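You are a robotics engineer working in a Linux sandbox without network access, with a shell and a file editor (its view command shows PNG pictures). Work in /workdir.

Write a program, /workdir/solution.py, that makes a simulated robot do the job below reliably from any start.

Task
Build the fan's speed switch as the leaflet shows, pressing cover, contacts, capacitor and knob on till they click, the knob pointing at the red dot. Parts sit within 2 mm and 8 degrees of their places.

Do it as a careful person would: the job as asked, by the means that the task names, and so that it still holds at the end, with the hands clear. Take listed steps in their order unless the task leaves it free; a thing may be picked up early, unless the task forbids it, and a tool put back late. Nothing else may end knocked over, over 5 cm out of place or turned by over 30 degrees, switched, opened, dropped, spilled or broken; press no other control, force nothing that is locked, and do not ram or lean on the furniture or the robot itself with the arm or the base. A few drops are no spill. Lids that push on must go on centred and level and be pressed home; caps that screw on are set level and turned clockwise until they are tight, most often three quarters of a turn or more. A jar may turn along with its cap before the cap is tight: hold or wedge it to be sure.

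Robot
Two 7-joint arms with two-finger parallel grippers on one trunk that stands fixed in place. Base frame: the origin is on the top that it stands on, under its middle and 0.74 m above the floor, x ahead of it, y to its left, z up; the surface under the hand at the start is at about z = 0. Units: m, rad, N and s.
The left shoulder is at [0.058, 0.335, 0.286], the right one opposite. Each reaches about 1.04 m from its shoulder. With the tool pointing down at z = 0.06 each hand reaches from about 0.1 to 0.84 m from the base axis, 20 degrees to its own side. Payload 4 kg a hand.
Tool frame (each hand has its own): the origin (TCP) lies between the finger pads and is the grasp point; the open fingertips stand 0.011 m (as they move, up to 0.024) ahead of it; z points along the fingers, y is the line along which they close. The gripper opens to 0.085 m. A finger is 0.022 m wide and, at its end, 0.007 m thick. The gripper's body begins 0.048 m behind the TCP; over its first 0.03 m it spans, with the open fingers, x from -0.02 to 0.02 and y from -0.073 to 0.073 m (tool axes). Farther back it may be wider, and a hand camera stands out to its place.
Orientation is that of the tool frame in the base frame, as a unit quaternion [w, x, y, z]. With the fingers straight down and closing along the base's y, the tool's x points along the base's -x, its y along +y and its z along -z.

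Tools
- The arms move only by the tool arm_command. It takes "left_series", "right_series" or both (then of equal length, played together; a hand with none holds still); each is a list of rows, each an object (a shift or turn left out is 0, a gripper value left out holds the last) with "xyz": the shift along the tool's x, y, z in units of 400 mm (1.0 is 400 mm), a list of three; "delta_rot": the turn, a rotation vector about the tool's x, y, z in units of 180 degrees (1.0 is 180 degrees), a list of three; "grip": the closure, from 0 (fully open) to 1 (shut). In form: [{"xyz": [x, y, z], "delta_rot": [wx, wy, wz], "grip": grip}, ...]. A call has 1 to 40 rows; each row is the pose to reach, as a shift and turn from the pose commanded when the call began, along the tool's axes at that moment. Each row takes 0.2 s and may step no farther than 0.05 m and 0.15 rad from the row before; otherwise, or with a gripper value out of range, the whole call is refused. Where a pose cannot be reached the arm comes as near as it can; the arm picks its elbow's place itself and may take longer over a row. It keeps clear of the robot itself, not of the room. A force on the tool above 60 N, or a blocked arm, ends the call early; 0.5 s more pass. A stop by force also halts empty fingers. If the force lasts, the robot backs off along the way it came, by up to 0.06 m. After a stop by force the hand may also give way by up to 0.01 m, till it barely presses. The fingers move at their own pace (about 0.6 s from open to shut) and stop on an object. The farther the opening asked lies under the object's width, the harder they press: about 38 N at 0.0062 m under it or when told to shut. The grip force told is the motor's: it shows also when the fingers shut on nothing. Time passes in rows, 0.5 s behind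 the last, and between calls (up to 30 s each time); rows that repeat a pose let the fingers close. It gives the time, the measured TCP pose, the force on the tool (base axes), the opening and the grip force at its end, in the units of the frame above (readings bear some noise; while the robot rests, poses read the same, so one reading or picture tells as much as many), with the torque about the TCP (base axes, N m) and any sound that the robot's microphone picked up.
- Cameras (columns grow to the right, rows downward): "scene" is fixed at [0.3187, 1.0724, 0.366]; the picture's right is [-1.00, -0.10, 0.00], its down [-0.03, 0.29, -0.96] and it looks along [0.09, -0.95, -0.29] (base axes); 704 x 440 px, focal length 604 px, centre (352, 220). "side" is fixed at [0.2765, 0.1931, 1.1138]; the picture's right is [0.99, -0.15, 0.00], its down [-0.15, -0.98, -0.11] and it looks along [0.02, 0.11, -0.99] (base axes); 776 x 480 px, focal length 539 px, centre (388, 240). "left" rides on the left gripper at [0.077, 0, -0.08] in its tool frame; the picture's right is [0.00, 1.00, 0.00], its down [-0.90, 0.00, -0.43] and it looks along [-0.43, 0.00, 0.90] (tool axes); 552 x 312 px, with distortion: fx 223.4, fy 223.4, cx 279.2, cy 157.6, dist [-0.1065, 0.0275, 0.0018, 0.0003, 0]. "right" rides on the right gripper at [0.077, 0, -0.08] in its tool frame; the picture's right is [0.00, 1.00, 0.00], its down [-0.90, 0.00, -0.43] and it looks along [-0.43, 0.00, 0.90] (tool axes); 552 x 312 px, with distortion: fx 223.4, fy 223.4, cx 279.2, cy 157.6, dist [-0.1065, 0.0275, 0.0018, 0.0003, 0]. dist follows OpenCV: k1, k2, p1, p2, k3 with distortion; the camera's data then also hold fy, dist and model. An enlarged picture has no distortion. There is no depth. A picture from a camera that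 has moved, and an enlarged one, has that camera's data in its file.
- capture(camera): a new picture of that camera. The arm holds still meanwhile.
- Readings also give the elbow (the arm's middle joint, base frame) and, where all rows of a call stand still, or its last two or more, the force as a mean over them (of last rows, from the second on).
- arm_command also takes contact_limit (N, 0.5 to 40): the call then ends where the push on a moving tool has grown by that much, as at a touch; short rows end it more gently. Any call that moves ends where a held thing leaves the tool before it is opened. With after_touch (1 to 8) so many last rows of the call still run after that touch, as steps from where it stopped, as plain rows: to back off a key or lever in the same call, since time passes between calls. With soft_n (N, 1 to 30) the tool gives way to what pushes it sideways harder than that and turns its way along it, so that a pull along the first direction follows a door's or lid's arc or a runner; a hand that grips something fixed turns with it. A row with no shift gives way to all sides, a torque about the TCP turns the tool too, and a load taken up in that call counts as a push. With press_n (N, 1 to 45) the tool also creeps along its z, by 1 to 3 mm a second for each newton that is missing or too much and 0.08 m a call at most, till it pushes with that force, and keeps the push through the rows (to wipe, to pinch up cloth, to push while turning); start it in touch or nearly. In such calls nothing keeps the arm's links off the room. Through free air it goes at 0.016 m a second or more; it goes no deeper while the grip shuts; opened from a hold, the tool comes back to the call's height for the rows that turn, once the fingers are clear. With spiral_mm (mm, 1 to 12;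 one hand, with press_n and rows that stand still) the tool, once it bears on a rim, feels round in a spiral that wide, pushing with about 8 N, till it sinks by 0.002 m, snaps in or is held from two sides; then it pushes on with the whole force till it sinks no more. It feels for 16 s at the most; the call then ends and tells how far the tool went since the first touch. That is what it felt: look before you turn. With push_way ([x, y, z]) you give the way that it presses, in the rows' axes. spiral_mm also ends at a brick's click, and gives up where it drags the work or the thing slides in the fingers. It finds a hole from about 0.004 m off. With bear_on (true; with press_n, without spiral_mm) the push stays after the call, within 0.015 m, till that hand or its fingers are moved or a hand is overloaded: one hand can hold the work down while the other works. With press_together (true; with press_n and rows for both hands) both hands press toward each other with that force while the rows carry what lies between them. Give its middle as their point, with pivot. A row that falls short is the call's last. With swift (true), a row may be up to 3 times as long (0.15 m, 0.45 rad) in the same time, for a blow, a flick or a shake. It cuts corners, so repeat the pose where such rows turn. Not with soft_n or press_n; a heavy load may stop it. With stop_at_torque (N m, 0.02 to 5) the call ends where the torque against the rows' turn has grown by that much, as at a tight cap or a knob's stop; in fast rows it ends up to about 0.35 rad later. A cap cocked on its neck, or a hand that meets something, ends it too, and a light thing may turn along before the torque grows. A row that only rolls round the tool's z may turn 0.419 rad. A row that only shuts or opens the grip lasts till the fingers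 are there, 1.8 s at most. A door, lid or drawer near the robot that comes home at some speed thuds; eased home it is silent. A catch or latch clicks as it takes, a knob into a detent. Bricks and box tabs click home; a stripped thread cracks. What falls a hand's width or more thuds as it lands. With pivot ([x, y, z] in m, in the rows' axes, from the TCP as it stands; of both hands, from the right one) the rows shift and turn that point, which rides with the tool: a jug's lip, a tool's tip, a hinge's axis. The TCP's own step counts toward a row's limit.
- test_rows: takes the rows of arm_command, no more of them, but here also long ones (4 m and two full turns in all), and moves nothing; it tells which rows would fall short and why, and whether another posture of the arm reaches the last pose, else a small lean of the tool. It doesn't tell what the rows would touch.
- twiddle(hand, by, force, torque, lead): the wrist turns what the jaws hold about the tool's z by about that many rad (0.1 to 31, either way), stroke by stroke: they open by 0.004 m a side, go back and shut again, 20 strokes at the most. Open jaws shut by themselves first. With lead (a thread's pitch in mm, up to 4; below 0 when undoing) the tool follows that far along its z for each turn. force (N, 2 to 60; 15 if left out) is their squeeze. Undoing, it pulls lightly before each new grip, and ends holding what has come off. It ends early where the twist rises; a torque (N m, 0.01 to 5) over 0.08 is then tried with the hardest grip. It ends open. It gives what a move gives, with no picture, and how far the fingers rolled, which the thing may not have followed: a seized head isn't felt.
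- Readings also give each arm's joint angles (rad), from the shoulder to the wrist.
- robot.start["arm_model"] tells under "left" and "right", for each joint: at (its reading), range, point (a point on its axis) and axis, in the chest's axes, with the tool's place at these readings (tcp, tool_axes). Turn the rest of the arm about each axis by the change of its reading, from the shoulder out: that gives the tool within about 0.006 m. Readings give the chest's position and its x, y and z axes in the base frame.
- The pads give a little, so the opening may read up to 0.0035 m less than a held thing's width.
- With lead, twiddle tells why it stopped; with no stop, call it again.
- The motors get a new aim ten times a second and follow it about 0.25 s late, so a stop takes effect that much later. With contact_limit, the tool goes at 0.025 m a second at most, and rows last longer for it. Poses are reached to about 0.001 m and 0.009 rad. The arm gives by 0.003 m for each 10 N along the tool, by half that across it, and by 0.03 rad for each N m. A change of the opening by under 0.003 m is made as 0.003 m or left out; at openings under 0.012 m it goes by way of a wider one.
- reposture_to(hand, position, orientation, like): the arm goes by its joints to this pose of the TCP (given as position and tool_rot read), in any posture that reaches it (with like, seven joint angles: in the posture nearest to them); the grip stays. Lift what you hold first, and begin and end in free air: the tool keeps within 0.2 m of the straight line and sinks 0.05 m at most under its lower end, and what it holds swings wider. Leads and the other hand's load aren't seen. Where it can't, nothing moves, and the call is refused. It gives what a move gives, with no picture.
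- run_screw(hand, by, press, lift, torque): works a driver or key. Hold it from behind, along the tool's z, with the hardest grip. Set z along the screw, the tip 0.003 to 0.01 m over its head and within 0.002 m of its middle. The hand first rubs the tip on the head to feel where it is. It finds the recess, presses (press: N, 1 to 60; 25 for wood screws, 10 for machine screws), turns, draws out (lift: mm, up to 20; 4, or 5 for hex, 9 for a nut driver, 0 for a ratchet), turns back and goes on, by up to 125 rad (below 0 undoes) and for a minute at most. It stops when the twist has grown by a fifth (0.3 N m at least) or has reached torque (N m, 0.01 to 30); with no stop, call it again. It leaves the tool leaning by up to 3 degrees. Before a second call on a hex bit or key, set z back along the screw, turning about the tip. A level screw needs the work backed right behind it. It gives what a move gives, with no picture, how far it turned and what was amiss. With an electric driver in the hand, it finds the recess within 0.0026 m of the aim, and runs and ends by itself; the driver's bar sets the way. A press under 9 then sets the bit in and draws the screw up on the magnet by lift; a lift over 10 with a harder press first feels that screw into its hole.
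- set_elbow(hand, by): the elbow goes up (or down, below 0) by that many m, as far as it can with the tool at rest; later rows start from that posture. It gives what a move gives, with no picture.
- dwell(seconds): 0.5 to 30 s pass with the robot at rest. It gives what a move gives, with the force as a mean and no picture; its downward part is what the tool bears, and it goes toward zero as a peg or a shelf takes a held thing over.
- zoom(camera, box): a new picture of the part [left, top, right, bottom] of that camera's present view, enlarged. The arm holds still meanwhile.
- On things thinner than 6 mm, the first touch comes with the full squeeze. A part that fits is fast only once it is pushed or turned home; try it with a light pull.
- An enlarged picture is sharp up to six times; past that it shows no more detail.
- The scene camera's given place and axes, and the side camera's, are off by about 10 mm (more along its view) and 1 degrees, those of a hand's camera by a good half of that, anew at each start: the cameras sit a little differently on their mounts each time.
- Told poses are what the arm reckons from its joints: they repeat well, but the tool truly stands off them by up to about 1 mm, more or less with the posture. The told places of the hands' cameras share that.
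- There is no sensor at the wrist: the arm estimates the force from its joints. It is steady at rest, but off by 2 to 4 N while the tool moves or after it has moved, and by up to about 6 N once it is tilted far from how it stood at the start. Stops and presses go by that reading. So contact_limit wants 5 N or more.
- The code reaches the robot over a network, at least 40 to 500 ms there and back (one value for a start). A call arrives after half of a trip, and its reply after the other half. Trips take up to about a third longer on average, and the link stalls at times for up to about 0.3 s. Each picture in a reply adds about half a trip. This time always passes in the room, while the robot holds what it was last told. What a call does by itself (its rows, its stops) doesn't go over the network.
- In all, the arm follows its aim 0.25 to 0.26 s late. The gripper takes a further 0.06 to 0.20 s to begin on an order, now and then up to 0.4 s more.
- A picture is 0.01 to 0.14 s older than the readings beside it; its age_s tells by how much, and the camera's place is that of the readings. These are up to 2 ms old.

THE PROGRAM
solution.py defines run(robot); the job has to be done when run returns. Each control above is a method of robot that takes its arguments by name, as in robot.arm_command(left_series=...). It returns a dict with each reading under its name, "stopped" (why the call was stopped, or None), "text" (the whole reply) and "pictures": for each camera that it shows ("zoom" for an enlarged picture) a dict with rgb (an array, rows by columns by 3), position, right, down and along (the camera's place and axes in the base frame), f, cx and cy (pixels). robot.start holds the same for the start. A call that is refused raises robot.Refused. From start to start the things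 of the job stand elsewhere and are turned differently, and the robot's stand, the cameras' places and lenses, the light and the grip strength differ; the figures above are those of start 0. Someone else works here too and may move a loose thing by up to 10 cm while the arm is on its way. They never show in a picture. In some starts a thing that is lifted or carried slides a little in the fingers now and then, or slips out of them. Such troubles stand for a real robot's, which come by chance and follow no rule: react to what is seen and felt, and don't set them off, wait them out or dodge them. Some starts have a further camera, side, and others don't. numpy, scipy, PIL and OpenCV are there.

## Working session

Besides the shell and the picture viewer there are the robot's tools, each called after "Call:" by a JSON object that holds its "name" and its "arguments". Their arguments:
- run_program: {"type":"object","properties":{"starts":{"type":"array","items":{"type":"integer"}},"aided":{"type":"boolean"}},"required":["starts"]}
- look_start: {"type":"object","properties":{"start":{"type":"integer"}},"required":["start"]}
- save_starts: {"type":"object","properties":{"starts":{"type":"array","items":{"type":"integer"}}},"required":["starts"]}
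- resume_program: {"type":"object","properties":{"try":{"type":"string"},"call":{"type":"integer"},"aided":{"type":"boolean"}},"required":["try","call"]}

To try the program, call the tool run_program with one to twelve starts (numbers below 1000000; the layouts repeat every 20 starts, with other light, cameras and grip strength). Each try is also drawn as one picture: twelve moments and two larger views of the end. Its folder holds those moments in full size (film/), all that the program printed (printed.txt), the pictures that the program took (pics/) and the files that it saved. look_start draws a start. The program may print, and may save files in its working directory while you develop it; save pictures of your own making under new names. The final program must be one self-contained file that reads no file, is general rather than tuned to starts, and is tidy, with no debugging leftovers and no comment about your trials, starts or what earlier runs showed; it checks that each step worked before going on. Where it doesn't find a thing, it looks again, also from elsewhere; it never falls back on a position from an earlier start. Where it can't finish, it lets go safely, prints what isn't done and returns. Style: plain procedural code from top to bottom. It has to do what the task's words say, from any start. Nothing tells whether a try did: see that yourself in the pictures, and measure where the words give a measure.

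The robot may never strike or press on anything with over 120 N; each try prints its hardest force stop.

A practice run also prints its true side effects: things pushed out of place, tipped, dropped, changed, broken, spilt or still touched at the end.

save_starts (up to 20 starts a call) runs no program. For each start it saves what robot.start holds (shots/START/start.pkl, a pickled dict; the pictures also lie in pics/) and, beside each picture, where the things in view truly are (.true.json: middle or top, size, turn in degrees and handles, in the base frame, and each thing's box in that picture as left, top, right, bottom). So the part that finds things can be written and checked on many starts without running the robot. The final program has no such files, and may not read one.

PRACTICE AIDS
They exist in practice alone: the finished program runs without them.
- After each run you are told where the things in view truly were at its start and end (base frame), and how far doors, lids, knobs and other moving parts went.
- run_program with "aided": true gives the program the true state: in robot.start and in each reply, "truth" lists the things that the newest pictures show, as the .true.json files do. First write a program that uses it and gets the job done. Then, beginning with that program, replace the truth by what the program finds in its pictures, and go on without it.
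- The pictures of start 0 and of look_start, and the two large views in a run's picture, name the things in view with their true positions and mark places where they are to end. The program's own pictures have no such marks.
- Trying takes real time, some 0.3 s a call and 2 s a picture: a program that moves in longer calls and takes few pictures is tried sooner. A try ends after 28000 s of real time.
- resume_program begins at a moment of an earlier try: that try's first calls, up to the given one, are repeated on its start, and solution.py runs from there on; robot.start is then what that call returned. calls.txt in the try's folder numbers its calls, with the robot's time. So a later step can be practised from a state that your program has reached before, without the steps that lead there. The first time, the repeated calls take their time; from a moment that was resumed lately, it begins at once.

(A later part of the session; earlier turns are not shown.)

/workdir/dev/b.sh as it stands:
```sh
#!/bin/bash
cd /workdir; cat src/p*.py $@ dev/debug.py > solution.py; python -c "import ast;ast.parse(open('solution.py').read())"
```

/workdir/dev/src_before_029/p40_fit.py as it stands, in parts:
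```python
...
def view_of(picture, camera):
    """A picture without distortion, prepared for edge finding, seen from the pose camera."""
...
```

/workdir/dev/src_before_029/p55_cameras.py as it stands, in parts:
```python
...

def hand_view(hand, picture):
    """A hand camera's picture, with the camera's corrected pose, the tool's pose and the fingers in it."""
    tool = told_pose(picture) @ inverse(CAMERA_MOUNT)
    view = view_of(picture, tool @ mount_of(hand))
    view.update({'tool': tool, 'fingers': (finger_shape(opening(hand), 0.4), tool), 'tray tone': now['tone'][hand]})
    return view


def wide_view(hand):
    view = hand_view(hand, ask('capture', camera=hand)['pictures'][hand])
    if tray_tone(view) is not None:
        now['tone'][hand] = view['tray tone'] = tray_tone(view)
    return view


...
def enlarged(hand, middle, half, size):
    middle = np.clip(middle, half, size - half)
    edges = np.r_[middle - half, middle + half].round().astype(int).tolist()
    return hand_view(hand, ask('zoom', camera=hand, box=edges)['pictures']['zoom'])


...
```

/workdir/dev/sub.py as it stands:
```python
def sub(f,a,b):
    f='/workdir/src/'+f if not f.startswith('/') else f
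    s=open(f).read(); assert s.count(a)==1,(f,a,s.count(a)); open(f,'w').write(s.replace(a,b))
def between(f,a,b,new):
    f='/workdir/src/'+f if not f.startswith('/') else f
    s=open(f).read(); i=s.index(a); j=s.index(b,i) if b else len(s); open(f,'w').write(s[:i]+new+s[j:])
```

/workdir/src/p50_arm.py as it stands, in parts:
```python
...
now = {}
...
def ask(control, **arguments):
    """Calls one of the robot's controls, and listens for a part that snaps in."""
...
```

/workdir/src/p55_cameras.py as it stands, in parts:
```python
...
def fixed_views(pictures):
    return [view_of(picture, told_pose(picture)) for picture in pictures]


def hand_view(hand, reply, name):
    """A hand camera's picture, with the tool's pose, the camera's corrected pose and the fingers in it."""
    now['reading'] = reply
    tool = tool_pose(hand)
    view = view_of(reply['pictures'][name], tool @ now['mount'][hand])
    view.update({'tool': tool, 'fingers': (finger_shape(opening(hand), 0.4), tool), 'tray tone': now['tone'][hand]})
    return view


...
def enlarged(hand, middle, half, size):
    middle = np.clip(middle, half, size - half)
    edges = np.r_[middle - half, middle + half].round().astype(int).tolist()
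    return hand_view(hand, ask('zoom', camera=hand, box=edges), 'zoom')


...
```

Call:
{"name": "run_program", "arguments": {"starts": [441,446,459,445]}}

```text
start 441: the program crashed; ended at 58 s after 34 calls; force stops 0; side effects: none; picture: runs/031_start441/film.png
truly, at the start (base frame, m): weighted fan foot middle [0.232, -0.088, 0.025], turned -101.0 degrees; key spring middle [0.155, 0.219, 0.011], turned -88.0 degrees; red switch key middle [0.219, 0.133, 0.017], turned -88.0 degrees; key spring middle [0.156, 0.175, 0.011], turned -88.0 degrees; white switch key middle [0.217, 0.221, 0.017], turned -88.0 degrees; key spring middle [0.157, 0.131, 0.011], turned -88.0 degrees; yellow switch key middle [0.221, 0.089, 0.017], turned -88.0 degrees; key spring middle [0.159, 0.087, 0.011], turned -88.0 degrees; blue switch key middle [0.218, 0.177, 0.017], turned -88.0 degrees; latch bar middle [0.291, 0.158, 0.012], turned -88.0 degrees; contact block middle [0.168, -0.269, 0.016], turned -90.0 degrees; contact block middle [0.168, -0.325, 0.016], turned -90.0 degrees; contact block middle [0.168, -0.381, 0.016], turned -90.0 degrees; switch cover middle [0.3, -0.325, 0.014], turned -90.0 degrees; capacitor middle [0.224, -0.281, 0.019], turned -90.0 degrees; timer knob middle [0.224, -0.369, 0.013], turned -90.0 degrees
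truly, at the end (base frame, m): weighted fan foot middle [0.232, -0.088, 0.025], turned -101.0 degrees; key spring middle [0.155, 0.219, 0.011], turned -88.0 degrees; red switch key middle [0.219, 0.133, 0.017], turned -88.0 degrees; key spring middle [0.156, 0.175, 0.011], turned -88.0 degrees; white switch key middle [0.217, 0.221, 0.017], turned -88.0 degrees; key spring middle [0.157, 0.131, 0.011], turned -88.0 degrees; yellow switch key middle [0.221, 0.089, 0.017], turned -88.0 degrees; key spring middle [0.159, 0.087, 0.011], turned -88.0 degrees; blue switch key middle [0.218, 0.177, 0.017], turned -88.0 degrees; latch bar middle [0.291, 0.158, 0.012], turned -88.0 degrees; contact block middle [0.168, -0.269, 0.016], turned -90.0 degrees; contact block middle [0.168, -0.325, 0.016], turned -90.0 degrees; contact block middle [0.168, -0.381, 0.016], turned -90.0 degrees; switch cover middle [0.3, -0.325, 0.014], turned -90.0 degrees; capacitor middle [0.224, -0.281, 0.019], turned -90.0 degrees; timer knob middle [0.224, -0.369, 0.013], turned -90.0 degrees
Traceback (most recent call last):
  File "solution.py", line 1761, in run
    try: _run(Spy(robot))
         ~~~~^^^^^^^^^^^^
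  File "solution.py", line 1641, in run
    set_out(robot)
    ~~~~~~~^^^^^^^
  File "solution.py", line 1718, in set_out
    if not RESUME: _set_out(robot)
                   ~~~~~~~~^^^^^^^
  File "solution.py", line 1153, in set_out
    find_foot(hand)
    ~~~~~~~~~^^^^^^
  File "solution.py", line 1036, in find_foot
    T = search_foot(hand)
  File "solution.py", line 1017, in search_foot
    sure, rough = rough_foot([wide_view(hand)])
                              ~~~~~~~~~^^^^^^
  File "solution.py", line 831, in wide_view
    view = hand_view(hand, ask('capture', camera=hand), hand)
  File "solution.py", line 824, in hand_view
    tool = tool_pose(hand)
  File "solution.py", line 556, in tool_pose
    w, x, y, z = now['reading'][hand + '_tool_rot']
                 ~~~~~~~~~~~~~~^^^^^^^^^^^^^^^^^^^^
KeyError: 'right_tool_rot'

start 446: the program crashed; ended at 13 s after 8 calls; force stops 0; side effects: none; picture: runs/031_start446/film.png
truly, at the start (base frame, m): weighted fan foot middle [0.401, 0.2, 0.025], turned -140.0 degrees; key spring middle [0.551, 0.469, 0.011], turned -132.0 degrees; red switch key middle [0.538, 0.363, 0.017], turned -132.0 degrees; key spring middle [0.521, 0.437, 0.011], turned -132.0 degrees; white switch key middle [0.597, 0.428, 0.017], turned -132.0 degrees; key spring middle [0.492, 0.404, 0.011], turned -132.0 degrees; yellow switch key middle [0.508, 0.33, 0.017], turned -132.0 degrees; key spring middle [0.462, 0.372, 0.011], turned -132.0 degrees; blue switch key middle [0.567, 0.395, 0.017], turned -132.0 degrees; latch bar middle [0.606, 0.33, 0.012], turned -132.0 degrees; contact block middle [0.205, 0.147, 0.016], turned -133.0 degrees; contact block middle [0.167, 0.106, 0.016], turned -133.0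 degrees; contact block middle [0.128, 0.065, 0.016], turned -133.0 degrees; switch cover middle [0.263, 0.016, 0.014], turned -133.0 degrees; capacitor middle [0.238, 0.1, 0.019], turned -133.0 degrees; timer knob middle [0.178, 0.035, 0.013], turned -133.0 degrees
truly, at the end (base frame, m): weighted fan foot middle [0.401, 0.2, 0.025], turned -140.0 degrees; key spring middle [0.551, 0.469, 0.011], turned -132.0 degrees; red switch key middle [0.538, 0.363, 0.017], turned -132.0 degrees; key spring middle [0.521, 0.437, 0.011], turned -132.0 degrees; white switch key middle [0.597, 0.428, 0.017], turned -132.0 degrees; key spring middle [0.492, 0.404, 0.011], turned -132.0 degrees; yellow switch key middle [0.508, 0.33, 0.017], turned -132.0 degrees; key spring middle [0.462, 0.372, 0.011], turned -132.0 degrees; blue switch key middle [0.567, 0.395, 0.017], turned -132.0 degrees; latch bar middle [0.606, 0.33, 0.012], turned -132.0 degrees; contact block middle [0.205, 0.147, 0.016], turned -133.0 degrees; contact block middle [0.167, 0.106, 0.016], turned -133.0 degrees; contact block middle [0.128, 0.065, 0.016], turned -133.0 degrees; switch cover middle [0.263, 0.016, 0.014], turned -133.0 degrees; capacitor middle [0.238, 0.1, 0.019], turned -133.0 degrees; timer knob middle [0.178, 0.035, 0.013], turned -133.0 degrees
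Traceback (most recent call last):
  File "solution.py", line 1761, in run
    try: _run(Spy(robot))
         ~~~~^^^^^^^^^^^^
  File "solution.py", line 1641, in run
    set_out(robot)
    ~~~~~~~^^^^^^^
  File "solution.py", line 1718, in set_out
    if not RESUME: _set_out(robot)
                   ~~~~~~~~^^^^^^^
  File "solution.py", line 1153, in set_out
    find_foot(hand)
    ~~~~~~~~~^^^^^^
  File "solution.py", line 1036, in find_foot
    T = search_foot(hand)
  File "solution.py", line 1017, in search_foot
    sure, rough = rough_foot([wide_view(hand)])
                              ~~~~~~~~~^^^^^^
  File "solution.py", line 831, in wide_view
    view = hand_view(hand, ask('capture', camera=hand), hand)
  File "solution.py", line 824, in hand_view
    tool = tool_pose(hand)
  File "solution.py", line 556, in tool_pose
    w, x, y, z = now['reading'][hand + '_tool_rot']
                 ~~~~~~~~~~~~~~^^^^^^^^^^^^^^^^^^^^
KeyError: 'left_tool_rot'

start 459: the program crashed; ended at 61 s after 29 calls; force stops 0; side effects: none; picture: runs/031_start459/film.png
truly, at the start (base frame, m): weighted fan foot middle [0.188, 0.124, 0.025], turned -99.0 degrees; key spring middle [0.185, 0.429, 0.011], turned -90.0 degrees; red switch key middle [0.247, 0.341, 0.017], turned -90.0 degrees; key spring middle [0.185, 0.385, 0.011], turned -90.0 degrees; white switch key middle [0.247, 0.429, 0.017], turned -90.0 degrees; key spring middle [0.185, 0.341, 0.011], turned -90.0 degrees; yellow switch key middle [0.247, 0.297, 0.017], turned -90.0 degrees; key spring middle [0.185, 0.297, 0.011], turned -90.0 degrees; blue switch key middle [0.247, 0.385, 0.017], turned -90.0 degrees; latch bar middle [0.319, 0.363, 0.012], turned -90.0 degrees; contact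 block middle [0.167, -0.068, 0.016], turned -88.0 degrees; contact block middle [0.169, -0.124, 0.016], turned -88.0 degrees; contact block middle [0.171, -0.18, 0.016], turned -88.0 degrees; switch cover middle [0.301, -0.119, 0.014], turned -88.0 degrees; capacitor middle [0.223, -0.078, 0.019], turned -88.0 degrees; timer knob middle [0.226, -0.166, 0.013], turned -88.0 degrees
truly, at the end (base frame, m): weighted fan foot middle [0.188, 0.124, 0.025], turned -99.0 degrees; key spring middle [0.185, 0.429, 0.011], turned -90.0 degrees; red switch key middle [0.247, 0.341, 0.017], turned -90.0 degrees; key spring middle [0.185, 0.385, 0.011], turned -90.0 degrees; white switch key middle [0.247, 0.429, 0.017], turned -90.0 degrees; key spring middle [0.185, 0.341, 0.011], turned -90.0 degrees; yellow switch key middle [0.247, 0.297, 0.017], turned -90.0 degrees; key spring middle [0.185, 0.297, 0.011], turned -90.0 degrees; blue switch key middle [0.247, 0.385, 0.017], turned -90.0 degrees; latch bar middle [0.319, 0.363, 0.012], turned -90.0 degrees; contact block middle [0.167, -0.068, 0.016], turned -88.0 degrees; contact block middle [0.169, -0.124, 0.016], turned -88.0 degrees; contact block middle [0.171, -0.18, 0.016], turned -88.0 degrees; switch cover middle [0.301, -0.119, 0.014], turned -88.0 degrees; capacitor middle [0.223, -0.078, 0.019], turned -88.0 degrees; timer knob middle [0.226, -0.166, 0.013], turned -88.0 degrees
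Traceback (most recent call last):
  File "solution.py", line 1761, in run
    try: _run(Spy(robot))
         ~~~~^^^^^^^^^^^^
  File "solution.py", line 1641, in run
    set_out(robot)
    ~~~~~~~^^^^^^^
  File "solution.py", line 1718, in set_out
    if not RESUME: _set_out(robot)
                   ~~~~~~~~^^^^^^^
  File "solution.py", line 1153, in set_out
    find_foot(hand)
    ~~~~~~~~~^^^^^^
  File "solution.py", line 1036, in find_foot
    T = search_foot(hand)
  File "solution.py", line 1017, in search_foot
    sure, rough = rough_foot([wide_view(hand)])
                              ~~~~~~~~~^^^^^^
  File "solution.py", line 831, in wide_view
    view = hand_view(hand, ask('capture', camera=hand), hand)
  File "solution.py", line 824, in hand_view
    tool = tool_pose(hand)
  File "solution.py", line 556, in tool_pose
    w, x, y, z = now['reading'][hand + '_tool_rot']
                 ~~~~~~~~~~~~~~^^^^^^^^^^^^^^^^^^^^
KeyError: 'left_tool_rot'

start 445: the program crashed; ended at 13 s after 10 calls; force stops 0; side effects: none; picture: runs/031_start445/film.png
truly, at the start (base frame, m): weighted fan foot middle [0.393, 0.215, 0.025], turned -133.0 degrees; key spring middle [0.558, 0.462, 0.011], turned -135.0 degrees; red switch key middle [0.54, 0.356, 0.017], turned -135.0 degrees; key spring middle [0.527, 0.431, 0.011], turned -135.0 degrees; white switch key middle [0.602, 0.418, 0.017], turned -135.0 degrees; key spring middle [0.496, 0.4, 0.011], turned -135.0 degrees; yellow switch key middle [0.508, 0.325, 0.017], turned -135.0 degrees; key spring middle [0.465, 0.368, 0.011], turned -135.0 degrees; blue switch key middle [0.571, 0.387, 0.017], turned -135.0 degrees; latch bar middle [0.606, 0.32, 0.012], turned -135.0 degrees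; contact block middle [0.229, 0.109, 0.016], turned -135.0 degrees; contact block middle [0.19, 0.07, 0.016], turned -135.0 degrees; contact block middle [0.151, 0.03, 0.016], turned -135.0 degrees; switch cover middle [0.284, -0.023, 0.014], turned -135.0 degrees; capacitor middle [0.261, 0.062, 0.019], turned -135.0 degrees; timer knob middle [0.199, -0.001, 0.013], turned -135.0 degrees
truly, at the end (base frame, m): weighted fan foot middle [0.393, 0.215, 0.025], turned -133.0 degrees; key spring middle [0.558, 0.462, 0.011], turned -135.0 degrees; red switch key middle [0.54, 0.356, 0.017], turned -135.0 degrees; key spring middle [0.527, 0.431, 0.011], turned -135.0 degrees; white switch key middle [0.602, 0.418, 0.017], turned -135.0 degrees; key spring middle [0.496, 0.4, 0.011], turned -135.0 degrees; yellow switch key middle [0.508, 0.325, 0.017], turned -135.0 degrees; key spring middle [0.465, 0.368, 0.011], turned -135.0 degrees; blue switch key middle [0.571, 0.387, 0.017], turned -135.0 degrees; latch bar middle [0.606, 0.32, 0.012], turned -135.0 degrees; contact block middle [0.229, 0.109, 0.016], turned -135.0 degrees; contact block middle [0.19, 0.07, 0.016], turned -135.0 degrees; contact block middle [0.151, 0.03, 0.016], turned -135.0 degrees; switch cover middle [0.284, -0.023, 0.014], turned -135.0 degrees; capacitor middle [0.261, 0.062, 0.019], turned -135.0 degrees; timer knob middle [0.199, -0.001, 0.013], turned -135.0 degrees
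Traceback (most recent call last):
  File "solution.py", line 1761, in run
    try: _run(Spy(robot))
         ~~~~^^^^^^^^^^^^
  File "solution.py", line 1641, in run
    set_out(robot)
    ~~~~~~~^^^^^^^
  File "solution.py", line 1718, in set_out
    if not RESUME: _set_out(robot)
                   ~~~~~~~~^^^^^^^
  File "solution.py", line 1153, in set_out
    find_foot(hand)
    ~~~~~~~~~^^^^^^
  File "solution.py", line 1036, in find_foot
    T = search_foot(hand)
  File "solution.py", line 1017, in search_foot
    sure, rough = rough_foot([wide_view(hand)])
                              ~~~~~~~~~^^^^^^
  File "solution.py", line 831, in wide_view
    view = hand_view(hand, ask('capture', camera=hand), hand)
  File "solution.py", line 824, in hand_view
    tool = tool_pose(hand)
  File "solution.py", line 556, in tool_pose
    w, x, y, z = now['reading'][hand + '_tool_rot']
                 ~~~~~~~~~~~~~~^^^^^^^^^^^^^^^^^^^^
KeyError: 'left_tool_rot'
```

```bash
cd /workdir && python - <<'E'
import sys; sys.path.insert(0,'dev')
from sub import *
sub('p55_cameras.py',"def hand_view(hand, reply, name):","def hand_view(hand, picture):")
sub('p55_cameras.py',"    now['reading'] = reply\n","")
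sub('p55_cameras.py',"view_of(reply['pictures'][name], ","view_of(picture, ")
sub('p55_cameras.py',"hand_view(hand, ask('capture', camera=hand), hand)","hand_view(hand, ask('capture', camera=hand)['pictures'][hand])")
sub('p55_cameras.py',"ask('zoom', camera=hand, box=edges), 'zoom')","ask('zoom', camera=hand, box=edges)['pictures']['zoom'])")
E
dev/b.sh
```

```text
(no output)
```

Call:
{"name": "run_program", "arguments": {"starts": [441]}}

```text
start 441: the program ran to its end; ended at 633 s after 398 calls; force stops 0; side effects: none; picture: runs/032_start441/film.png
truly, at the start (base frame, m): weighted fan foot middle [0.232, -0.088, 0.025], turned -101.0 degrees; key spring middle [0.155, 0.219, 0.011], turned -88.0 degrees; red switch key middle [0.219, 0.133, 0.017], turned -88.0 degrees; key spring middle [0.156, 0.175, 0.011], turned -88.0 degrees; white switch key middle [0.217, 0.221, 0.017], turned -88.0 degrees; key spring middle [0.157, 0.131, 0.011], turned -88.0 degrees; yellow switch key middle [0.221, 0.089, 0.017], turned -88.0 degrees; key spring middle [0.159, 0.087, 0.011], turned -88.0 degrees; blue switch key middle [0.218, 0.177, 0.017], turned -88.0 degrees; latch bar middle [0.291, 0.158, 0.012], turned -88.0 degrees; contact block middle [0.168, -0.269, 0.016], turned -90.0 degrees; contact block middle [0.168, -0.325, 0.016], turned -90.0 degrees; contact block middle [0.168, -0.381, 0.016], turned -90.0 degrees; switch cover middle [0.3, -0.325, 0.014], turned -90.0 degrees; capacitor middle [0.224, -0.281, 0.019], turned -90.0 degrees; timer knob middle [0.224, -0.369, 0.013], turned -90.0 degrees
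truly, at the end (base frame, m): weighted fan foot middle [0.232, -0.088, 0.025], turned -101.0 degrees; red switch key middle [0.196, -0.042, 0.05], turned -101.0 degrees; white switch key middle [0.191, -0.068, 0.05], turned -101.0 degrees; yellow switch key middle [0.187, -0.093, 0.05], turned -101.0 degrees; blue switch key middle [0.182, -0.119, 0.05], turned -100.0 degrees; latch bar middle [0.213, -0.085, 0.032], turned -101.0 degrees; contact block middle [0.237, -0.129, 0.036], turned -101.0 degrees; contact block middle [0.241, -0.103, 0.036], turned -101.0 degrees; contact block middle [0.246, -0.078, 0.036], turned -100.0 degrees; switch cover middle [0.197, -0.082, 0.034], turned -101.0 degrees; capacitor middle [0.292, -0.043, 0.038], turned -101.0 degrees; timer knob middle [0.273, -0.155, 0.034], turned -100.0 degrees; contact tray middle [0.24, -0.325, 0.006], turned -90.0 degrees; switch leaflet middle [0.529, -0.075, 0.133], turned -85.0 degrees; key tray middle [0.229, 0.156, 0.006], turned -88.0 degrees
The speed switch is built.
```

```bash
cd /workdir && grep -h "rms\|mount\|TROUBLE\| out \|choose\|unreach\|reposture\|hold " runs/032_start441/trace.txt | sed -E 's/ +/ /g' | cut -c1-170; cat > dev/outs.py <<'E'
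import re,sys,glob,numpy as np
for pat in sys.argv[1:]:
    O=[];sp=0;n=0
    for f in sorted(glob.glob('/workdir/runs/'+pat+'*/trace.txt')):
        t=open(f).read(); n+=1; sp+=t.count('spiral_mm')
        O+=[np.array(m.split(),float) for m in re.findall(r'  out \[(.*?)\]',t)]
    O=np.array(O); print(pat,n,'runs',len(O),'rms xy',np.sqrt((O[:,:2]**2).mean(0)).round(2),'p95',np.percentile(np.hypot(O[:,0],O[:,1]),95).round(2),'spirals',sp)
E
python dev/outs.py 028 032
```

```text
 reposture_to [0.229, 0.054, 0.068, 2.192, -0.007, 0.89, -2.384] [0.084, -0.3299, 0.7059] None 55.1
 rms 0.21 [ 3.7 -3.2 -1.3 3. 11.9 4.6 3.8 -6.4 -0.1]
 mount right 4 True foot [232.7 -88.6 0. ] -100.39
 reposture_to [0.084, 0.061, -0.084, 2.185, 0.005, 0.895, 2.487] [0.085, 0.333, 0.7059] None 89.5
 choose pick_up right cost 0.7 gap 14 lean [ 0. -0.] rolls [0.48 0.37] 2.3s
 hold [-0.3 0.4 0.2] [ 4.5 -0.2 -4.2]
 out [-0.3 -0.1 0. -1.4 -2.8 -1.4] True False
 out [-0.3 -0.1 0. -1.4 -2.8 -1.4] True False
 choose pick_up right cost 3.0 gap 24 lean [-0. 0.] rolls [-0.88 0.26] 0.5s
 hold [ 0.2 0.3 -0.2] [ 9.8 20.4 -1.3]
 out [-0.3 0.2 0.8 -2.3 1.2 0. ] True False
 out [-0.3 0.2 0.8 -2.3 1.2 0. ] True False
 choose pick_up right cost 2.8 gap 24 lean [0. 0.] rolls [0.21 0.28] 0.5s
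 hold [ 0. 0.2 -0. ] [-2.5 0.2 0.6]
 out [-0. 0.3 0.8 3.8 1.7 1.3] True False
 out [-0. 0.3 0.8 3.8 1.7 1.3] True False
 choose pick_up right cost 2.8 gap 24 lean [ 0. -0.] rolls [0.23 0.31] 0.5s
 hold [-0.2 0.1 0. ] [-0.2 -0.1 0.1]
 out [-0.5 0. 0.3 -2.6 -0.4 0.5] True False
 out [-0.5 0. 0.3 -2.6 -0.4 0.5] True False
 choose pick_up right cost 2.8 gap 24 lean [-0. -0.] rolls [-0.33 0.34] 0.6s
 hold [-0.7 0.3 0.1] [ 7.2 -34.1 1.3]
 out [-0.2 0.1 0.4 2.5 -0.6 -1.6] True False
 out [-0.2 0.1 0.4 2.5 -0.6 -1.6] True False
 choose pick_up right cost 0.2 gap 37 lean [-0. -0.] rolls [0.37 0.26] 0.5s
 hold [-0.1 0.2 0.2] [3.1 1. 0.5]
 out [-0.1 0.4 0.3 -0.5 4.1 -0.2] True False
 out [-0.1 0.4 0.3 -0.5 4.1 -0.2] True False
 choose pick_up right cost 0.2 gap 37 lean [-0. -0.] rolls [0.31 0.28] 0.6s
 hold [-0. 0.2 0. ] [5.5 0.1 1.4]
 out [-0.6 0.1 1.1 -2.7 0.3 1.5] True False
 out [-0.6 0.1 1.1 -2.7 0.3 1.5] True False
 choose pick_up right cost 0.2 gap 37 lean [-0. -0.] rolls [0.41 0.31] 0.5s
 hold [-0.2 0.2 -0. ] [ 1.7 0.8 -1.2]
 out [-0.3 0.2 0.3 -2.2 6.4 0.4] True False
 out [-0.3 0.2 0.3 -2.2 6.4 0.4] True False
 choose pick_up right cost 0.2 gap 37 lean [-0. -0.] rolls [0.33 0.34] 0.5s
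 hold [-0.1 0.2 0.3] [ 3.2 -0.3 0.5]
 out [-0.2 -0.2 0.2 -0.4 -0.1 1.8] True False
 out [-0.2 -0.2 0.2 -0.4 -0.1 1.8] True False
 reposture_to [-1.03, 0.052, 0.188, 2.192, -0.016, 0.895, 0.709] [0.0669, -0.353, 0.7059] None 331.1
 rms 0.33 [-2.8 2.4 -0.6 -6.9 -2.3 3.2 0.1 4.8 -2.2]
 mount left 4 True foot [233.8 -88.9 0. ] -101.22
 choose pick_up left cost 4.3 gap 69 lean [0. 0.] rolls [-0.35 -0.5 ] 36.3s
 hold [ 0. -0.2 0.2] [-1.7 1.1 2.8]
 out [ 0.1 0.6 0.9 -0.2 -2.3 -5.4] True False
 out [ 0.1 0.6 0.9 -0.2 -2.3 -5.4] True False
 choose press_home left cost 0.2 gap 0 lean [0. 0.] rolls [-0.51] 0.5s
 choose pick_up left cost 4.3 gap 24 lean [-0. 0.] rolls [1.41 0.95] 0.3s
 hold [ 0.2 -0.1 0. ] [-2.8 -0.1 2.2]
 out [ 0.6 0.3 5.5 2.1 -4.6 -0.2] False False
 out [ -0.1 -0.7 1.6 11.1 -13.8 19.9] True False
 choose press_home left cost 0.3 gap 0 lean [0. 0.] rolls [0.94] 0.4s
 unreachable left choose [([167, -325, 38], -179, [0.0, -0.0]), ([242, -103, 58], 169, [0.0, 0.0])] row 8, 9, 10, 11, 12, 13, 14 (row 8: the arm would meet the robot's bo
 choose pick_up left cost 4.5 gap 24 lean [-0. 0.11] rolls [1.37 0.92] 0.9s
 hold [-0.1 -0.2 0. ] [12.7 0.2 -6.8]
 out [ 0.6 -0.4 5.2 -5.5 3.6 -2.5] False False
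 out [ 0.1 -0.4 1.3 -7. -1.4 17.9] True False
 choose press_home left cost 0.4 gap 0 lean [0. 0.] rolls [0.98] 0.3s
 choose pick_up left cost 3.2 gap 24 lean [ 0. -0.] rolls [1.41 1.01] 0.3s
 hold [ 0.1 -0.1 -0.1] [-11.8 0.5 9.6]
 out [ 0.2 -0. 4.7 -0.9 2.1 -5.2] False False
 out [ -0.2 -0.4 1.4 1.4 -1.7 -25.3] True False
 choose press_home left cost 0.3 gap 0 lean [0. 0.] rolls [1.01] 0.3s
 choose pick_up left cost 0.3 gap 32 lean [0. 0.] rolls [-0.26 -0.76] 0.3s
 hold [-0. -0.2 0. ] [-4.2 0.2 9.7]
 out [-0.1 -0. 5.8 2.4 4.7 1.6] True False
 out [-0.1 -0. 5.8 2.4 4.7 1.6] True False
 choose press_home left cost 0.2 gap 0 lean [0. 0.] rolls [-0.75] 0.4s
 choose pick_up left cost 0.1 gap 44 lean [ 0. -0.] rolls [ 0.32 -0.08] 0.5s
 hold [-0.1 -0.2 0.2] [-3.5 1.2 0.9]
 out [ 0.7 0.6 2.5 1.1 -4.4 -4.2] True False
 out [ 0.7 0.6 2.5 1.1 -4.4 -4.2] True False
 choose press_home left cost 0.7 gap 0 lean [0. 0.] rolls [-0.61] 0.4s
028 10 runs 260 rms xy [0.42 0.42] p95 0.99 spirals 28
032 1 runs 30 rms xy [0.35 0.33] p95 0.83 spirals 3
```

```bash
cd /workdir && grep -c "" runs/*/trace.txt | wc -l; grep -H "left the tool" runs/*/trace.txt | awk '{print $1,$2,$3,$4}' | sed -E 's/runs\/([0-9]+_start[0-9]+)\/trace.txt:/\1/' | awk '{print $4}' | sort | uniq -c; grep -H "left the tool" runs/*/trace.txt | grep -v "press_home\|lift_clear\|press " | sed -E 's/ el \[[^]]*\] [0-9.]+ q7 [-0-9.]+//; s/ +/ /g' | cut -c1-220 | head; grep -h "heard" runs/0[23]*/trace.txt | grep -o "heard[^']*" | sed -E 's/[0-9.]+//g' | sort | uniq -c
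```

```text
64
     20 lift_clear
    171 heard: snap
```

Call:
{"name": "run_program", "arguments": {"starts": [446,459,445,461,464,474,477,478,462,467]}}

```text
start 446: the program ran to its end; ended at 556 s after 349 calls; force stops 0; side effects: none; picture: runs/033_start446/film.png
truly, at the start (base frame, m): weighted fan foot middle [0.401, 0.2, 0.025], turned -140.0 degrees; key spring middle [0.551, 0.469, 0.011], turned -132.0 degrees; red switch key middle [0.538, 0.363, 0.017], turned -132.0 degrees; key spring middle [0.521, 0.437, 0.011], turned -132.0 degrees; white switch key middle [0.597, 0.428, 0.017], turned -132.0 degrees; key spring middle [0.492, 0.404, 0.011], turned -132.0 degrees; yellow switch key middle [0.508, 0.33, 0.017], turned -132.0 degrees; key spring middle [0.462, 0.372, 0.011], turned -132.0 degrees; blue switch key middle [0.567, 0.395, 0.017], turned -132.0 degrees; latch bar middle [0.606, 0.33, 0.012], turned -132.0 degrees; contact block middle [0.205, 0.147, 0.016], turned -133.0 degrees; contact block middle [0.167, 0.106, 0.016], turned -133.0 degrees; contact block middle [0.128, 0.065, 0.016], turned -133.0 degrees; switch cover middle [0.263, 0.016, 0.014], turned -133.0 degrees; capacitor middle [0.238, 0.1, 0.019], turned -133.0 degrees; timer knob middle [0.178, 0.035, 0.013], turned -133.0 degrees
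truly, at the end (base frame, m): weighted fan foot middle [0.401, 0.2, 0.025], turned -140.0 degrees; key spring middle [0.343, 0.208, 0.031], turned -121.0 degrees; red switch key middle [0.402, 0.259, 0.05], turned -140.0 degrees; key spring middle [0.383, 0.242, 0.031], turned -91.0 degrees; white switch key middle [0.383, 0.242, 0.05], turned -140.0 degrees; key spring middle [0.364, 0.225, 0.031], turned -92.0 degrees; yellow switch key middle [0.363, 0.225, 0.05], turned -140.0 degrees; key spring middle [0.403, 0.259, 0.031], turned -89.0 degrees; blue switch key middle [0.343, 0.208, 0.05], turned -140.0 degrees; latch bar middle [0.389, 0.215, 0.032], turned -140.0 degrees; contact block middle [0.379, 0.166, 0.036], turned -139.0 degrees; contact block middle [0.399, 0.183, 0.036], turned -140.0 degrees; contact block middle [0.419, 0.199, 0.036], turned -139.0 degrees; switch cover middle [0.378, 0.228, 0.034], turned -140.0 degrees; capacitor middle [0.476, 0.198, 0.039], turned -140.0 degrees; timer knob middle [0.391, 0.123, 0.034], turned -139.0 degrees
The speed switch is built.

start 459: the program ran to its end; ended at 735 s after 392 calls; force stops 0; side effects: none; picture: runs/033_start459/film.png
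truly, at the start (base frame, m): weighted fan foot middle [0.188, 0.124, 0.025], turned -99.0 degrees; key spring middle [0.185, 0.429, 0.011], turned -90.0 degrees; red switch key middle [0.247, 0.341, 0.017], turned -90.0 degrees; key spring middle [0.185, 0.385, 0.011], turned -90.0 degrees; white switch key middle [0.247, 0.429, 0.017], turned -90.0 degrees; key spring middle [0.185, 0.341, 0.011], turned -90.0 degrees; yellow switch key middle [0.247, 0.297, 0.017], turned -90.0 degrees; key spring middle [0.185, 0.297, 0.011], turned -90.0 degrees; blue switch key middle [0.247, 0.385, 0.017], turned -90.0 degrees; latch bar middle [0.319, 0.363, 0.012], turned -90.0 degrees; contact block middle [0.167, -0.068, 0.016], turned -88.0 degrees; contact block middle [0.169, -0.124, 0.016], turned -88.0 degrees; contact block middle [0.171, -0.18, 0.016], turned -88.0 degrees; switch cover middle [0.301, -0.119, 0.014], turned -88.0 degrees; capacitor middle [0.223, -0.078, 0.019], turned -88.0 degrees; timer knob middle [0.226, -0.166, 0.013], turned -88.0 degrees
truly, at the end (base frame, m): weighted fan foot middle [0.188, 0.123, 0.025], turned -99.0 degrees; key spring middle [0.15, 0.169, 0.031], turned -98.0 degrees; red switch key middle [0.15, 0.169, 0.05], turned -99.0 degrees; key spring middle [0.146, 0.142, 0.031], turned -101.0 degrees; white switch key middle [0.147, 0.143, 0.05], turned -99.0 degrees; key spring middle [0.142, 0.118, 0.031], turned -101.0 degrees; yellow switch key middle [0.143, 0.117, 0.05], turned -99.0 degrees; key spring middle [0.138, 0.09, 0.031], turned -66.0 degrees; blue switch key middle [0.139, 0.091, 0.05], turned -99.0 degrees; latch bar middle [0.168, 0.126, 0.032], turned -99.0 degrees; contact block middle [0.198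, 0.108, 0.036], turned -98.0 degrees; contact block middle [0.202, 0.134, 0.036], turned -99.0 degrees; contact block middle [0.194, 0.083, 0.036], turned -98.0 degrees; switch cover middle [0.152, 0.129, 0.034], turned -99.0 degrees; capacitor middle [0.246, 0.171, 0.039], turned -99.0 degrees; timer knob middle [0.23, 0.058, 0.034], turned -98.0 degrees
The speed switch is built.

start 445: the program ran to its end; ended at 486 s after 343 calls; force stops 0; side effects: none; picture: runs/033_start445/film.png
truly, at the start (base frame, m): weighted fan foot middle [0.393, 0.215, 0.025], turned -133.0 degrees; key spring middle [0.558, 0.462, 0.011], turned -135.0 degrees; red switch key middle [0.54, 0.356, 0.017], turned -135.0 degrees; key spring middle [0.527, 0.431, 0.011], turned -135.0 degrees; white switch key middle [0.602, 0.418, 0.017], turned -135.0 degrees; key spring middle [0.496, 0.4, 0.011], turned -135.0 degrees; yellow switch key middle [0.508, 0.325, 0.017], turned -135.0 degrees; key spring middle [0.465, 0.368, 0.011], turned -135.0 degrees; blue switch key middle [0.571, 0.387, 0.017], turned -135.0 degrees; latch bar middle [0.606, 0.32, 0.012], turned -135.0 degrees; contact block middle [0.229, 0.109, 0.016], turned -135.0 degrees; contact block middle [0.19, 0.07, 0.016], turned -135.0 degrees; contact block middle [0.151, 0.03, 0.016], turned -135.0 degrees; switch cover middle [0.284, -0.023, 0.014], turned -135.0 degrees; capacitor middle [0.261, 0.062, 0.019], turned -135.0 degrees; timer knob middle [0.199, -0.001, 0.013], turned -135.0 degrees
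truly, at the end (base frame, m): weighted fan foot middle [0.393, 0.215, 0.025], turned -133.0 degrees; key spring middle [0.334, 0.216, 0.031], turned -86.0 degrees; red switch key middle [0.388, 0.273, 0.05], turned -133.0 degrees; key spring middle [0.37, 0.254, 0.031], turned -88.0 degrees; white switch key middle [0.37, 0.254, 0.05], turned -133.0 degrees; key spring middle [0.388, 0.273, 0.031], turned -87.0 degrees; yellow switch key middle [0.352, 0.235, 0.05], turned -133.0 degrees; key spring middle [0.352, 0.235, 0.031], turned -105.0 degrees; blue switch key middle [0.334, 0.216, 0.05], turned -134.0 degrees; latch bar middle [0.378, 0.228, 0.032], turned -133.0 degrees; contact block middle [0.41, 0.216, 0.036], turned -133.0 degrees; contact block middle [0.393, 0.197, 0.036], turned -134.0 degrees; contact block middle [0.375, 0.178, 0.036], turned -134.0 degrees; switch cover middle [0.367, 0.239, 0.034], turned -133.0 degrees; capacitor middle [0.468, 0.221, 0.039], turned -133.0 degrees; timer knob middle [0.391, 0.137, 0.034], turned -134.0 degrees
The speed switch is built.

start 461: the program ran to its end; ended at 576 s after 366 calls; force stops 0; side effects: none; picture: runs/033_start461/film.png
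truly, at the start (base frame, m): weighted fan foot middle [0.232, -0.088, 0.025], turned -101.0 degrees; key spring middle [0.155, 0.219, 0.011], turned -88.0 degrees; red switch key middle [0.219, 0.133, 0.017], turned -88.0 degrees; key spring middle [0.156, 0.175, 0.011], turned -88.0 degrees; white switch key middle [0.217, 0.221, 0.017], turned -88.0 degrees; key spring middle [0.157, 0.131, 0.011], turned -88.0 degrees; yellow switch key middle [0.221, 0.089, 0.017], turned -88.0 degrees; key spring middle [0.159, 0.087, 0.011], turned -88.0 degrees; blue switch key middle [0.218, 0.177, 0.017], turned -88.0 degrees; latch bar middle [0.291, 0.158, 0.012], turned -88.0 degrees; contact block middle [0.168, -0.269, 0.016], turned -90.0 degrees; contact block middle [0.168, -0.325, 0.016], turned -90.0 degrees; contact block middle [0.168, -0.381, 0.016], turned -90.0 degrees; switch cover middle [0.3, -0.325, 0.014], turned -90.0 degrees; capacitor middle [0.224, -0.281, 0.019], turned -90.0 degrees; timer knob middle [0.224, -0.369, 0.013], turned -90.0 degrees
truly, at the end (base frame, m): weighted fan foot middle [0.232, -0.088, 0.025], turned -101.0 degrees; key spring middle [0.192, -0.067, 0.031], turned -37.0 degrees; red switch key middle [0.196, -0.042, 0.05], turned -101.0 degrees; key spring middle [0.182, -0.118, 0.031], turned -72.0 degrees; white switch key middle [0.191, -0.068, 0.05], turned -101.0 degrees; yellow switch key middle [0.186, -0.093, 0.05], turned -101.0 degrees; blue switch key middle [0.182, -0.119, 0.05], turned -101.0 degrees; latch bar middle [0.213, -0.085, 0.032], turned -101.0 degrees; contact block middle [0.242, -0.103, 0.036], turned -101.0 degrees; contact block middle [0.237, -0.129, 0.036], turned -101.0 degrees;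 contact block middle [0.246, -0.078, 0.036], turned -102.0 degrees; switch cover middle [0.197, -0.082, 0.034], turned -101.0 degrees; capacitor middle [0.292, -0.043, 0.039], turned -101.0 degrees; timer knob middle [0.273, -0.155, 0.034], turned -100.0 degrees; contact tray middle [0.24, -0.325, 0.006], turned -90.0 degrees; switch leaflet middle [0.529, -0.075, 0.133], turned -85.0 degrees
The speed switch is built.

start 464: the program ran to its end; ended at 701 s after 384 calls; force stops 0; side effects: none; picture: runs/033_start464/film.png
truly, at the start (base frame, m): weighted fan foot middle [0.214, -0.085, 0.025], turned -84.0 degrees; red switch key middle [0.221, 0.139, 0.017], turned -86.0 degrees; white switch key middle [0.215, 0.227, 0.017], turned -86.0 degrees; yellow switch key middle [0.224, 0.096, 0.017], turned -86.0 degrees; key spring middle [0.162, 0.091, 0.011], turned -86.0 degrees; blue switch key middle [0.218, 0.183, 0.017], turned -86.0 degrees; latch bar middle [0.291, 0.166, 0.012], turned -86.0 degrees; contact block middle [0.173, -0.262, 0.016], turned -91.0 degrees; contact block middle [0.172, -0.318, 0.016], turned -91.0 degrees; contact block middle [0.172, -0.374, 0.016], turned -91.0 degrees; switch cover middle [0.304, -0.32, 0.014], turned -91.0 degrees; capacitor middle [0.229, -0.275, 0.019], turned -91.0 degrees; timer knob middle [0.228, -0.363, 0.013], turned -91.0 degrees; switch leaflet middle [0.515, -0.079, 0.133], turned -90.0 degrees; key tray middle [0.229, 0.162, 0.006], turned -86.0 degrees; contact tray middle [0.244, -0.319, 0.006], turned -91.0 degrees
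truly, at the end (base frame, m): weighted fan foot middle [0.214, -0.085, 0.025], turned -84.0 degrees; red switch key middle [0.166, -0.051, 0.05], turned -84.0 degrees; white switch key middle [0.169, -0.077, 0.05], turned -84.0 degrees; yellow switch key middle [0.172, -0.102, 0.05], turned -84.0 degrees; key spring middle [0.172, -0.102, 0.031], turned -81.0 degrees; blue switch key middle [0.175, -0.128, 0.05], turned -84.0 degrees; latch bar middle [0.195, -0.087, 0.032], turned -84.0 degrees; contact block middle [0.228, -0.096, 0.036], turned -84.0 degrees; contact block middle [0.23, -0.122, 0.036], turned -84.0 degrees; contact block middle [0.225, -0.071, 0.036], turned -83.0 degrees; switch cover middle [0.179, -0.088, 0.034], turned -84.0 degrees; capacitor middle [0.258, -0.024, 0.039], turned -84.0 degrees; timer knob middle [0.272, -0.137, 0.034], turned -83.0 degrees; contact tray middle [0.244, -0.319, 0.006], turned -91.0 degrees; switch leaflet middle [0.515, -0.079, 0.133], turned -90.0 degrees; key tray middle [0.229, 0.162, 0.006], turned -86.0 degrees
The speed switch is built.

start 474: the program ran to its end; ended at 730 s after 397 calls; force stops 0; side effects: none; picture: runs/033_start474/film.png
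truly, at the start (base frame, m): weighted fan foot middle [0.187, 0.129, 0.025], turned -89.0 degrees; key spring middle [0.192, 0.43, 0.011], turned -92.0 degrees; red switch key middle [0.251, 0.34, 0.017], turned -92.0 degrees; key spring middle [0.19, 0.386, 0.011], turned -92.0 degrees; white switch key middle [0.253, 0.428, 0.017], turned -92.0 degrees; key spring middle [0.189, 0.342, 0.011], turned -92.0 degrees; yellow switch key middle [0.25, 0.296, 0.017], turned -92.0 degrees; key spring middle [0.188, 0.298, 0.011], turned -92.0 degrees; blue switch key middle [0.252, 0.384, 0.017], turned -92.0 degrees; latch bar middle [0.324, 0.36, 0.012], turned -92.0 degrees; contact block middle [0.161, -0.069, 0.016], turned -94.0 degrees; contact block middle [0.157, -0.125, 0.016], turned -94.0 degrees; contact block middle [0.153, -0.181, 0.016], turned -94.0 degrees; switch cover middle [0.289, -0.134, 0.014], turned -94.0 degrees; capacitor middle [0.216, -0.085, 0.019], turned -94.0 degrees; timer knob middle [0.21, -0.173, 0.013], turned -94.0 degrees
truly, at the end (base frame, m): weighted fan foot middle [0.187, 0.129, 0.025], turned -89.0 degrees; key spring middle [0.142, 0.167, 0.031], turned -83.0 degrees; red switch key middle [0.143, 0.167, 0.05], turned -90.0 degrees; key spring middle [0.143, 0.141, 0.031], turned -89.0 degrees; white switch key middle [0.143, 0.141, 0.05], turned -90.0 degrees; key spring middle [0.144, 0.115, 0.031], turned -88.0 degrees; yellow switch key middle [0.144, 0.115, 0.05], turned -89.0 degrees; key spring middle [0.144, 0.089, 0.031], turned -56.0 degrees; blue switch key middle [0.144, 0.089, 0.05], turned -89.0 degrees; latch bar middle [0.168, 0.128, 0.032], turned -89.0 degrees; contact block middle [0.2, 0.09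, 0.036], turned -89.0 degrees; contact block middle [0.2, 0.116, 0.036], turned -89.0 degrees; contact block middle [0.199, 0.142, 0.036], turned -89.0 degrees; switch cover middle [0.151, 0.128, 0.034], turned -89.0 degrees; capacitor middle [0.236, 0.186, 0.039], turned -89.0 degrees; timer knob middle [0.241, 0.072, 0.034], turned -89.0 degrees
The speed switch is built.

start 477: the program ran to its end; ended at 579 s after 384 calls; force stops 0; side effects: none; picture: runs/033_start477/film.png
truly, at the start (base frame, m): weighted fan foot middle [0.232, -0.101, 0.025], turned -87.0 degrees; key spring middle [0.156, 0.215, 0.011], turned -88.0 degrees; red switch key middle [0.221, 0.129, 0.017], turned -88.0 degrees; key spring middle [0.157, 0.171, 0.011], turned -88.0 degrees; white switch key middle [0.218, 0.217, 0.017], turned -88.0 degrees; key spring middle [0.159, 0.127, 0.011], turned -88.0 degrees; yellow switch key middle [0.222, 0.085, 0.017], turned -88.0 degrees; key spring middle [0.161, 0.083, 0.011], turned -88.0 degrees; blue switch key middle [0.219, 0.173, 0.017], turned -88.0 degrees; latch bar middle [0.292, 0.154, 0.012], turned -88.0 degrees; contact block middle [0.168, -0.269, 0.016], turned -90.0 degrees; contact block middle [0.168, -0.325, 0.016], turned -90.0 degrees; contact block middle [0.168, -0.381, 0.016], turned -90.0 degrees; switch cover middle [0.3, -0.325, 0.014], turned -90.0 degrees; capacitor middle [0.224, -0.281, 0.019], turned -90.0 degrees; timer knob middle [0.224, -0.369, 0.013], turned -90.0 degrees
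truly, at the end (base frame, m): weighted fan foot middle [0.232, -0.101, 0.025], turned -87.0 degrees; red switch key middle [0.186, -0.065, 0.05], turned -87.0 degrees; white switch key middle [0.187, -0.091, 0.05], turned -87.0 degrees; yellow switch key middle [0.189, -0.117, 0.05], turned -87.0 degrees; blue switch key middle [0.19, -0.143, 0.05], turned -87.0 degrees; latch bar middle [0.213, -0.102, 0.032], turned -87.0 degrees; contact block middle [0.246, -0.139, 0.036], turned -87.0 degrees; contact block middle [0.244, -0.087, 0.036], turned -87.0 degrees; contact block middle [0.245, -0.113, 0.036], turned -86.0 degrees; switch cover middle [0.196, -0.103, 0.034], turned -87.0 degrees; capacitor middle [0.279, -0.042, 0.038], turned -87.0 degrees; timer knob middle [0.287, -0.156, 0.034], turned -86.0 degrees; contact tray middle [0.24, -0.325, 0.006], turned -90.0 degrees; switch leaflet middle [0.505, -0.081, 0.133], turned -88.0 degrees; key tray middle [0.23, 0.151, 0.006], turned -88.0 degrees
Trying again: the spring is not where it was.
The speed switch is built.

start 478: the program ran to its end; ended at 578 s after 386 calls; force stops 0; side effects: none; picture: runs/033_start478/film.png
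truly, at the start (base frame, m): weighted fan foot middle [0.368, -0.184, 0.025], turned -56.0 degrees; key spring middle [0.127, 0.005, 0.011], turned -44.0 degrees; red switch key middle [0.234, -0.011, 0.017], turned -44.0 degrees; key spring middle [0.159, -0.025, 0.011], turned -44.0 degrees; white switch key middle [0.17, 0.05, 0.017], turned -44.0 degrees; key spring middle [0.191, -0.056, 0.011], turned -44.0 degrees; yellow switch key middle [0.266, -0.041, 0.017], turned -44.0 degrees; key spring middle [0.223, -0.086, 0.011], turned -44.0 degrees; blue switch key middle [0.202, 0.019, 0.017], turned -44.0 degrees; latch bar middle [0.267, 0.056, 0.012], turned -44.0 degrees; contact block middle [0.447, -0.357, 0.016], turned -46.0 degrees; contact block middle [0.486, -0.397, 0.016], turned -46.0 degrees; contact block middle [0.525, -0.437, 0.016], turned -46.0 degrees; switch cover middle [0.581, -0.305, 0.014], turned -46.0 degrees; capacitor middle [0.496, -0.326, 0.019], turned -46.0 degrees; timer knob middle [0.557, -0.389, 0.013], turned -46.0 degrees
truly, at the end (base frame, m): weighted fan foot middle [0.368, -0.184, 0.025], turned -56.0 degrees; key spring middle [0.354, -0.241, 0.031], turned 172.0 degrees; red switch key middle [0.31, -0.177, 0.05], turned -55.0 degrees; key spring middle [0.325, -0.199, 0.031], turned -156.0 degrees; white switch key middle [0.324, -0.198, 0.05], turned -56.0 degrees; key spring middle [0.339, -0.22, 0.031], turned -159.0 degrees; yellow switch key middle [0.339, -0.219, 0.05], turned -56.0 degrees; key spring middle [0.309, -0.177, 0.031], turned -162.0 degrees; blue switch key middle [0.354, -0.241, 0.05], turned -56.0 degrees; latch bar middle [0.351, -0.195, 0.032], turned -56.0 degrees; contact block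 middle [0.4, -0.209, 0.036], turned -56.0 degrees; contact block middle [0.37, -0.167, 0.036], turned -56.0 degrees; contact block middle [0.385, -0.188, 0.036], turned -55.0 degrees; switch cover middle [0.338, -0.204, 0.034], turned -56.0 degrees; capacitor middle [0.377, -0.11, 0.039], turned -56.0 degrees; timer knob middle [0.444, -0.203, 0.034], turned -55.0 degrees
The speed switch is built.

start 462: the program ran to its end; ended at 529 s after 358 calls; force stops 0; side effects: none; picture: runs/033_start462/film.png
truly, at the start (base frame, m): weighted fan foot middle [0.382, 0.209, 0.025], turned -143.0 degrees; key spring middle [0.573, 0.455, 0.011], turned -136.0 degrees; red switch key middle [0.554, 0.349, 0.017], turned -136.0 degrees; key spring middle [0.542, 0.425, 0.011], turned -136.0 degrees; white switch key middle [0.617, 0.411, 0.017], turned -136.0 degrees; key spring middle [0.51, 0.394, 0.011], turned -136.0 degrees; yellow switch key middle [0.522, 0.319, 0.017], turned -136.0 degrees; key spring middle [0.479, 0.363, 0.011], turned -136.0 degrees; blue switch key middle [0.585, 0.38, 0.017], turned -136.0 degrees; latch bar middle [0.62, 0.313, 0.012], turned -136.0 degrees; contact block middle [0.217, 0.114, 0.016], turned -137.0 degrees; contact block middle [0.177, 0.076, 0.016], turned -137.0 degrees; contact block middle [0.136, 0.037, 0.016], turned -137.0 degrees; switch cover middle [0.267, -0.02, 0.014], turned -137.0 degrees; capacitor middle [0.247, 0.065, 0.019], turned -137.0 degrees; timer knob middle [0.183, 0.005, 0.013], turned -137.0 degrees
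truly, at the end (base frame, m): weighted fan foot middle [0.382, 0.209, 0.025], turned -143.0 degrees; key spring middle [0.346, 0.236, 0.031], turned -100.0 degrees; red switch key middle [0.387, 0.268, 0.05], turned -143.0 degrees; key spring middle [0.325, 0.221, 0.031], turned -101.0 degrees; white switch key middle [0.366, 0.252, 0.05], turned -143.0 degrees; key spring middle [0.366, 0.252, 0.031], turned -106.0 degrees; yellow switch key middle [0.345, 0.236, 0.05], turned -143.0 degrees; key spring middle [0.387, 0.268, 0.031], turned -99.0 degrees; blue switch key middle [0.325, 0.221, 0.05], turned -143.0 degrees; latch bar middle [0.371, 0.225, 0.032], turned -143.0 degrees; contact block middle [0.358, 0.176, 0.036], turned -143.0 degrees; contact block middle [0.4, 0.207, 0.036], turned -143.0 degrees; contact block middle [0.379, 0.191, 0.036], turned -143.0 degrees; switch cover middle [0.361, 0.238, 0.034], turned -143.0 degrees; capacitor middle [0.457, 0.203, 0.039], turned -144.0 degrees; timer knob middle [0.367, 0.132, 0.034], turned -143.0 degrees
The speed switch is built.

start 467: the program ran to its end; ended at 547 s after 350 calls; force stops 1, the hardest at 60 N; side effects: none; picture: runs/033_start467/film.png
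truly, at the start (base frame, m): weighted fan foot middle [0.398, 0.205, 0.025], turned -130.0 degrees; key spring middle [0.552, 0.479, 0.011], turned -137.0 degrees; red switch key middle [0.53, 0.374, 0.017], turned -137.0 degrees; key spring middle [0.52, 0.449, 0.011], turned -137.0 degrees; white switch key middle [0.594, 0.434, 0.017], turned -137.0 degrees; key spring middle [0.488, 0.419, 0.011], turned -137.0 degrees; yellow switch key middle [0.498, 0.344, 0.017], turned -137.0 degrees; key spring middle [0.456, 0.389, 0.011], turned -137.0 degrees; blue switch key middle [0.562, 0.404, 0.017], turned -137.0 degrees; latch bar middle [0.595, 0.337, 0.012], turned -137.0 degrees; contact block middle [0.195, 0.136, 0.016], turned -130.0 degrees; contact block middle [0.159, 0.093, 0.016], turned -130.0 degrees; contact block middle [0.123, 0.051, 0.016], turned -130.0 degrees; switch cover middle [0.26, 0.008, 0.014], turned -130.0 degrees; capacitor middle [0.23, 0.091, 0.019], turned -130.0 degrees; timer knob middle [0.173, 0.024, 0.013], turned -130.0 degrees
truly, at the end (base frame, m): weighted fan foot middle [0.398, 0.205, 0.025], turned -130.0 degrees; key spring middle [0.356, 0.223, 0.031], turned -121.0 degrees; red switch key middle [0.389, 0.263, 0.05], turned -130.0 degrees; key spring middle [0.34, 0.203, 0.031], turned -92.0 degrees; white switch key middle [0.372, 0.243, 0.05], turned -130.0 degrees; key spring middle [0.389, 0.263, 0.031], turned -86.0 degrees; yellow switch key middle [0.356, 0.223, 0.05], turned -130.0 degrees; key spring middle [0.372, 0.243, 0.031], turned -85.0 degrees; blue switch key middle [0.339, 0.203, 0.05], turned -130.0 degrees; latch bar middle [0.383, 0.218, 0.032], turned -130.0 degrees; contact block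 middle [0.382, 0.167, 0.036], turned -130.0 degrees; contact block middle [0.399, 0.187, 0.036], turned -130.0 degrees; contact block middle [0.416, 0.207, 0.036], turned -130.0 degrees; switch cover middle [0.37, 0.228, 0.034], turned -130.0 degrees; capacitor middle [0.472, 0.216, 0.038], turned -130.0 degrees; timer knob middle [0.401, 0.127, 0.034], turned -130.0 degrees
The speed switch is built.
```

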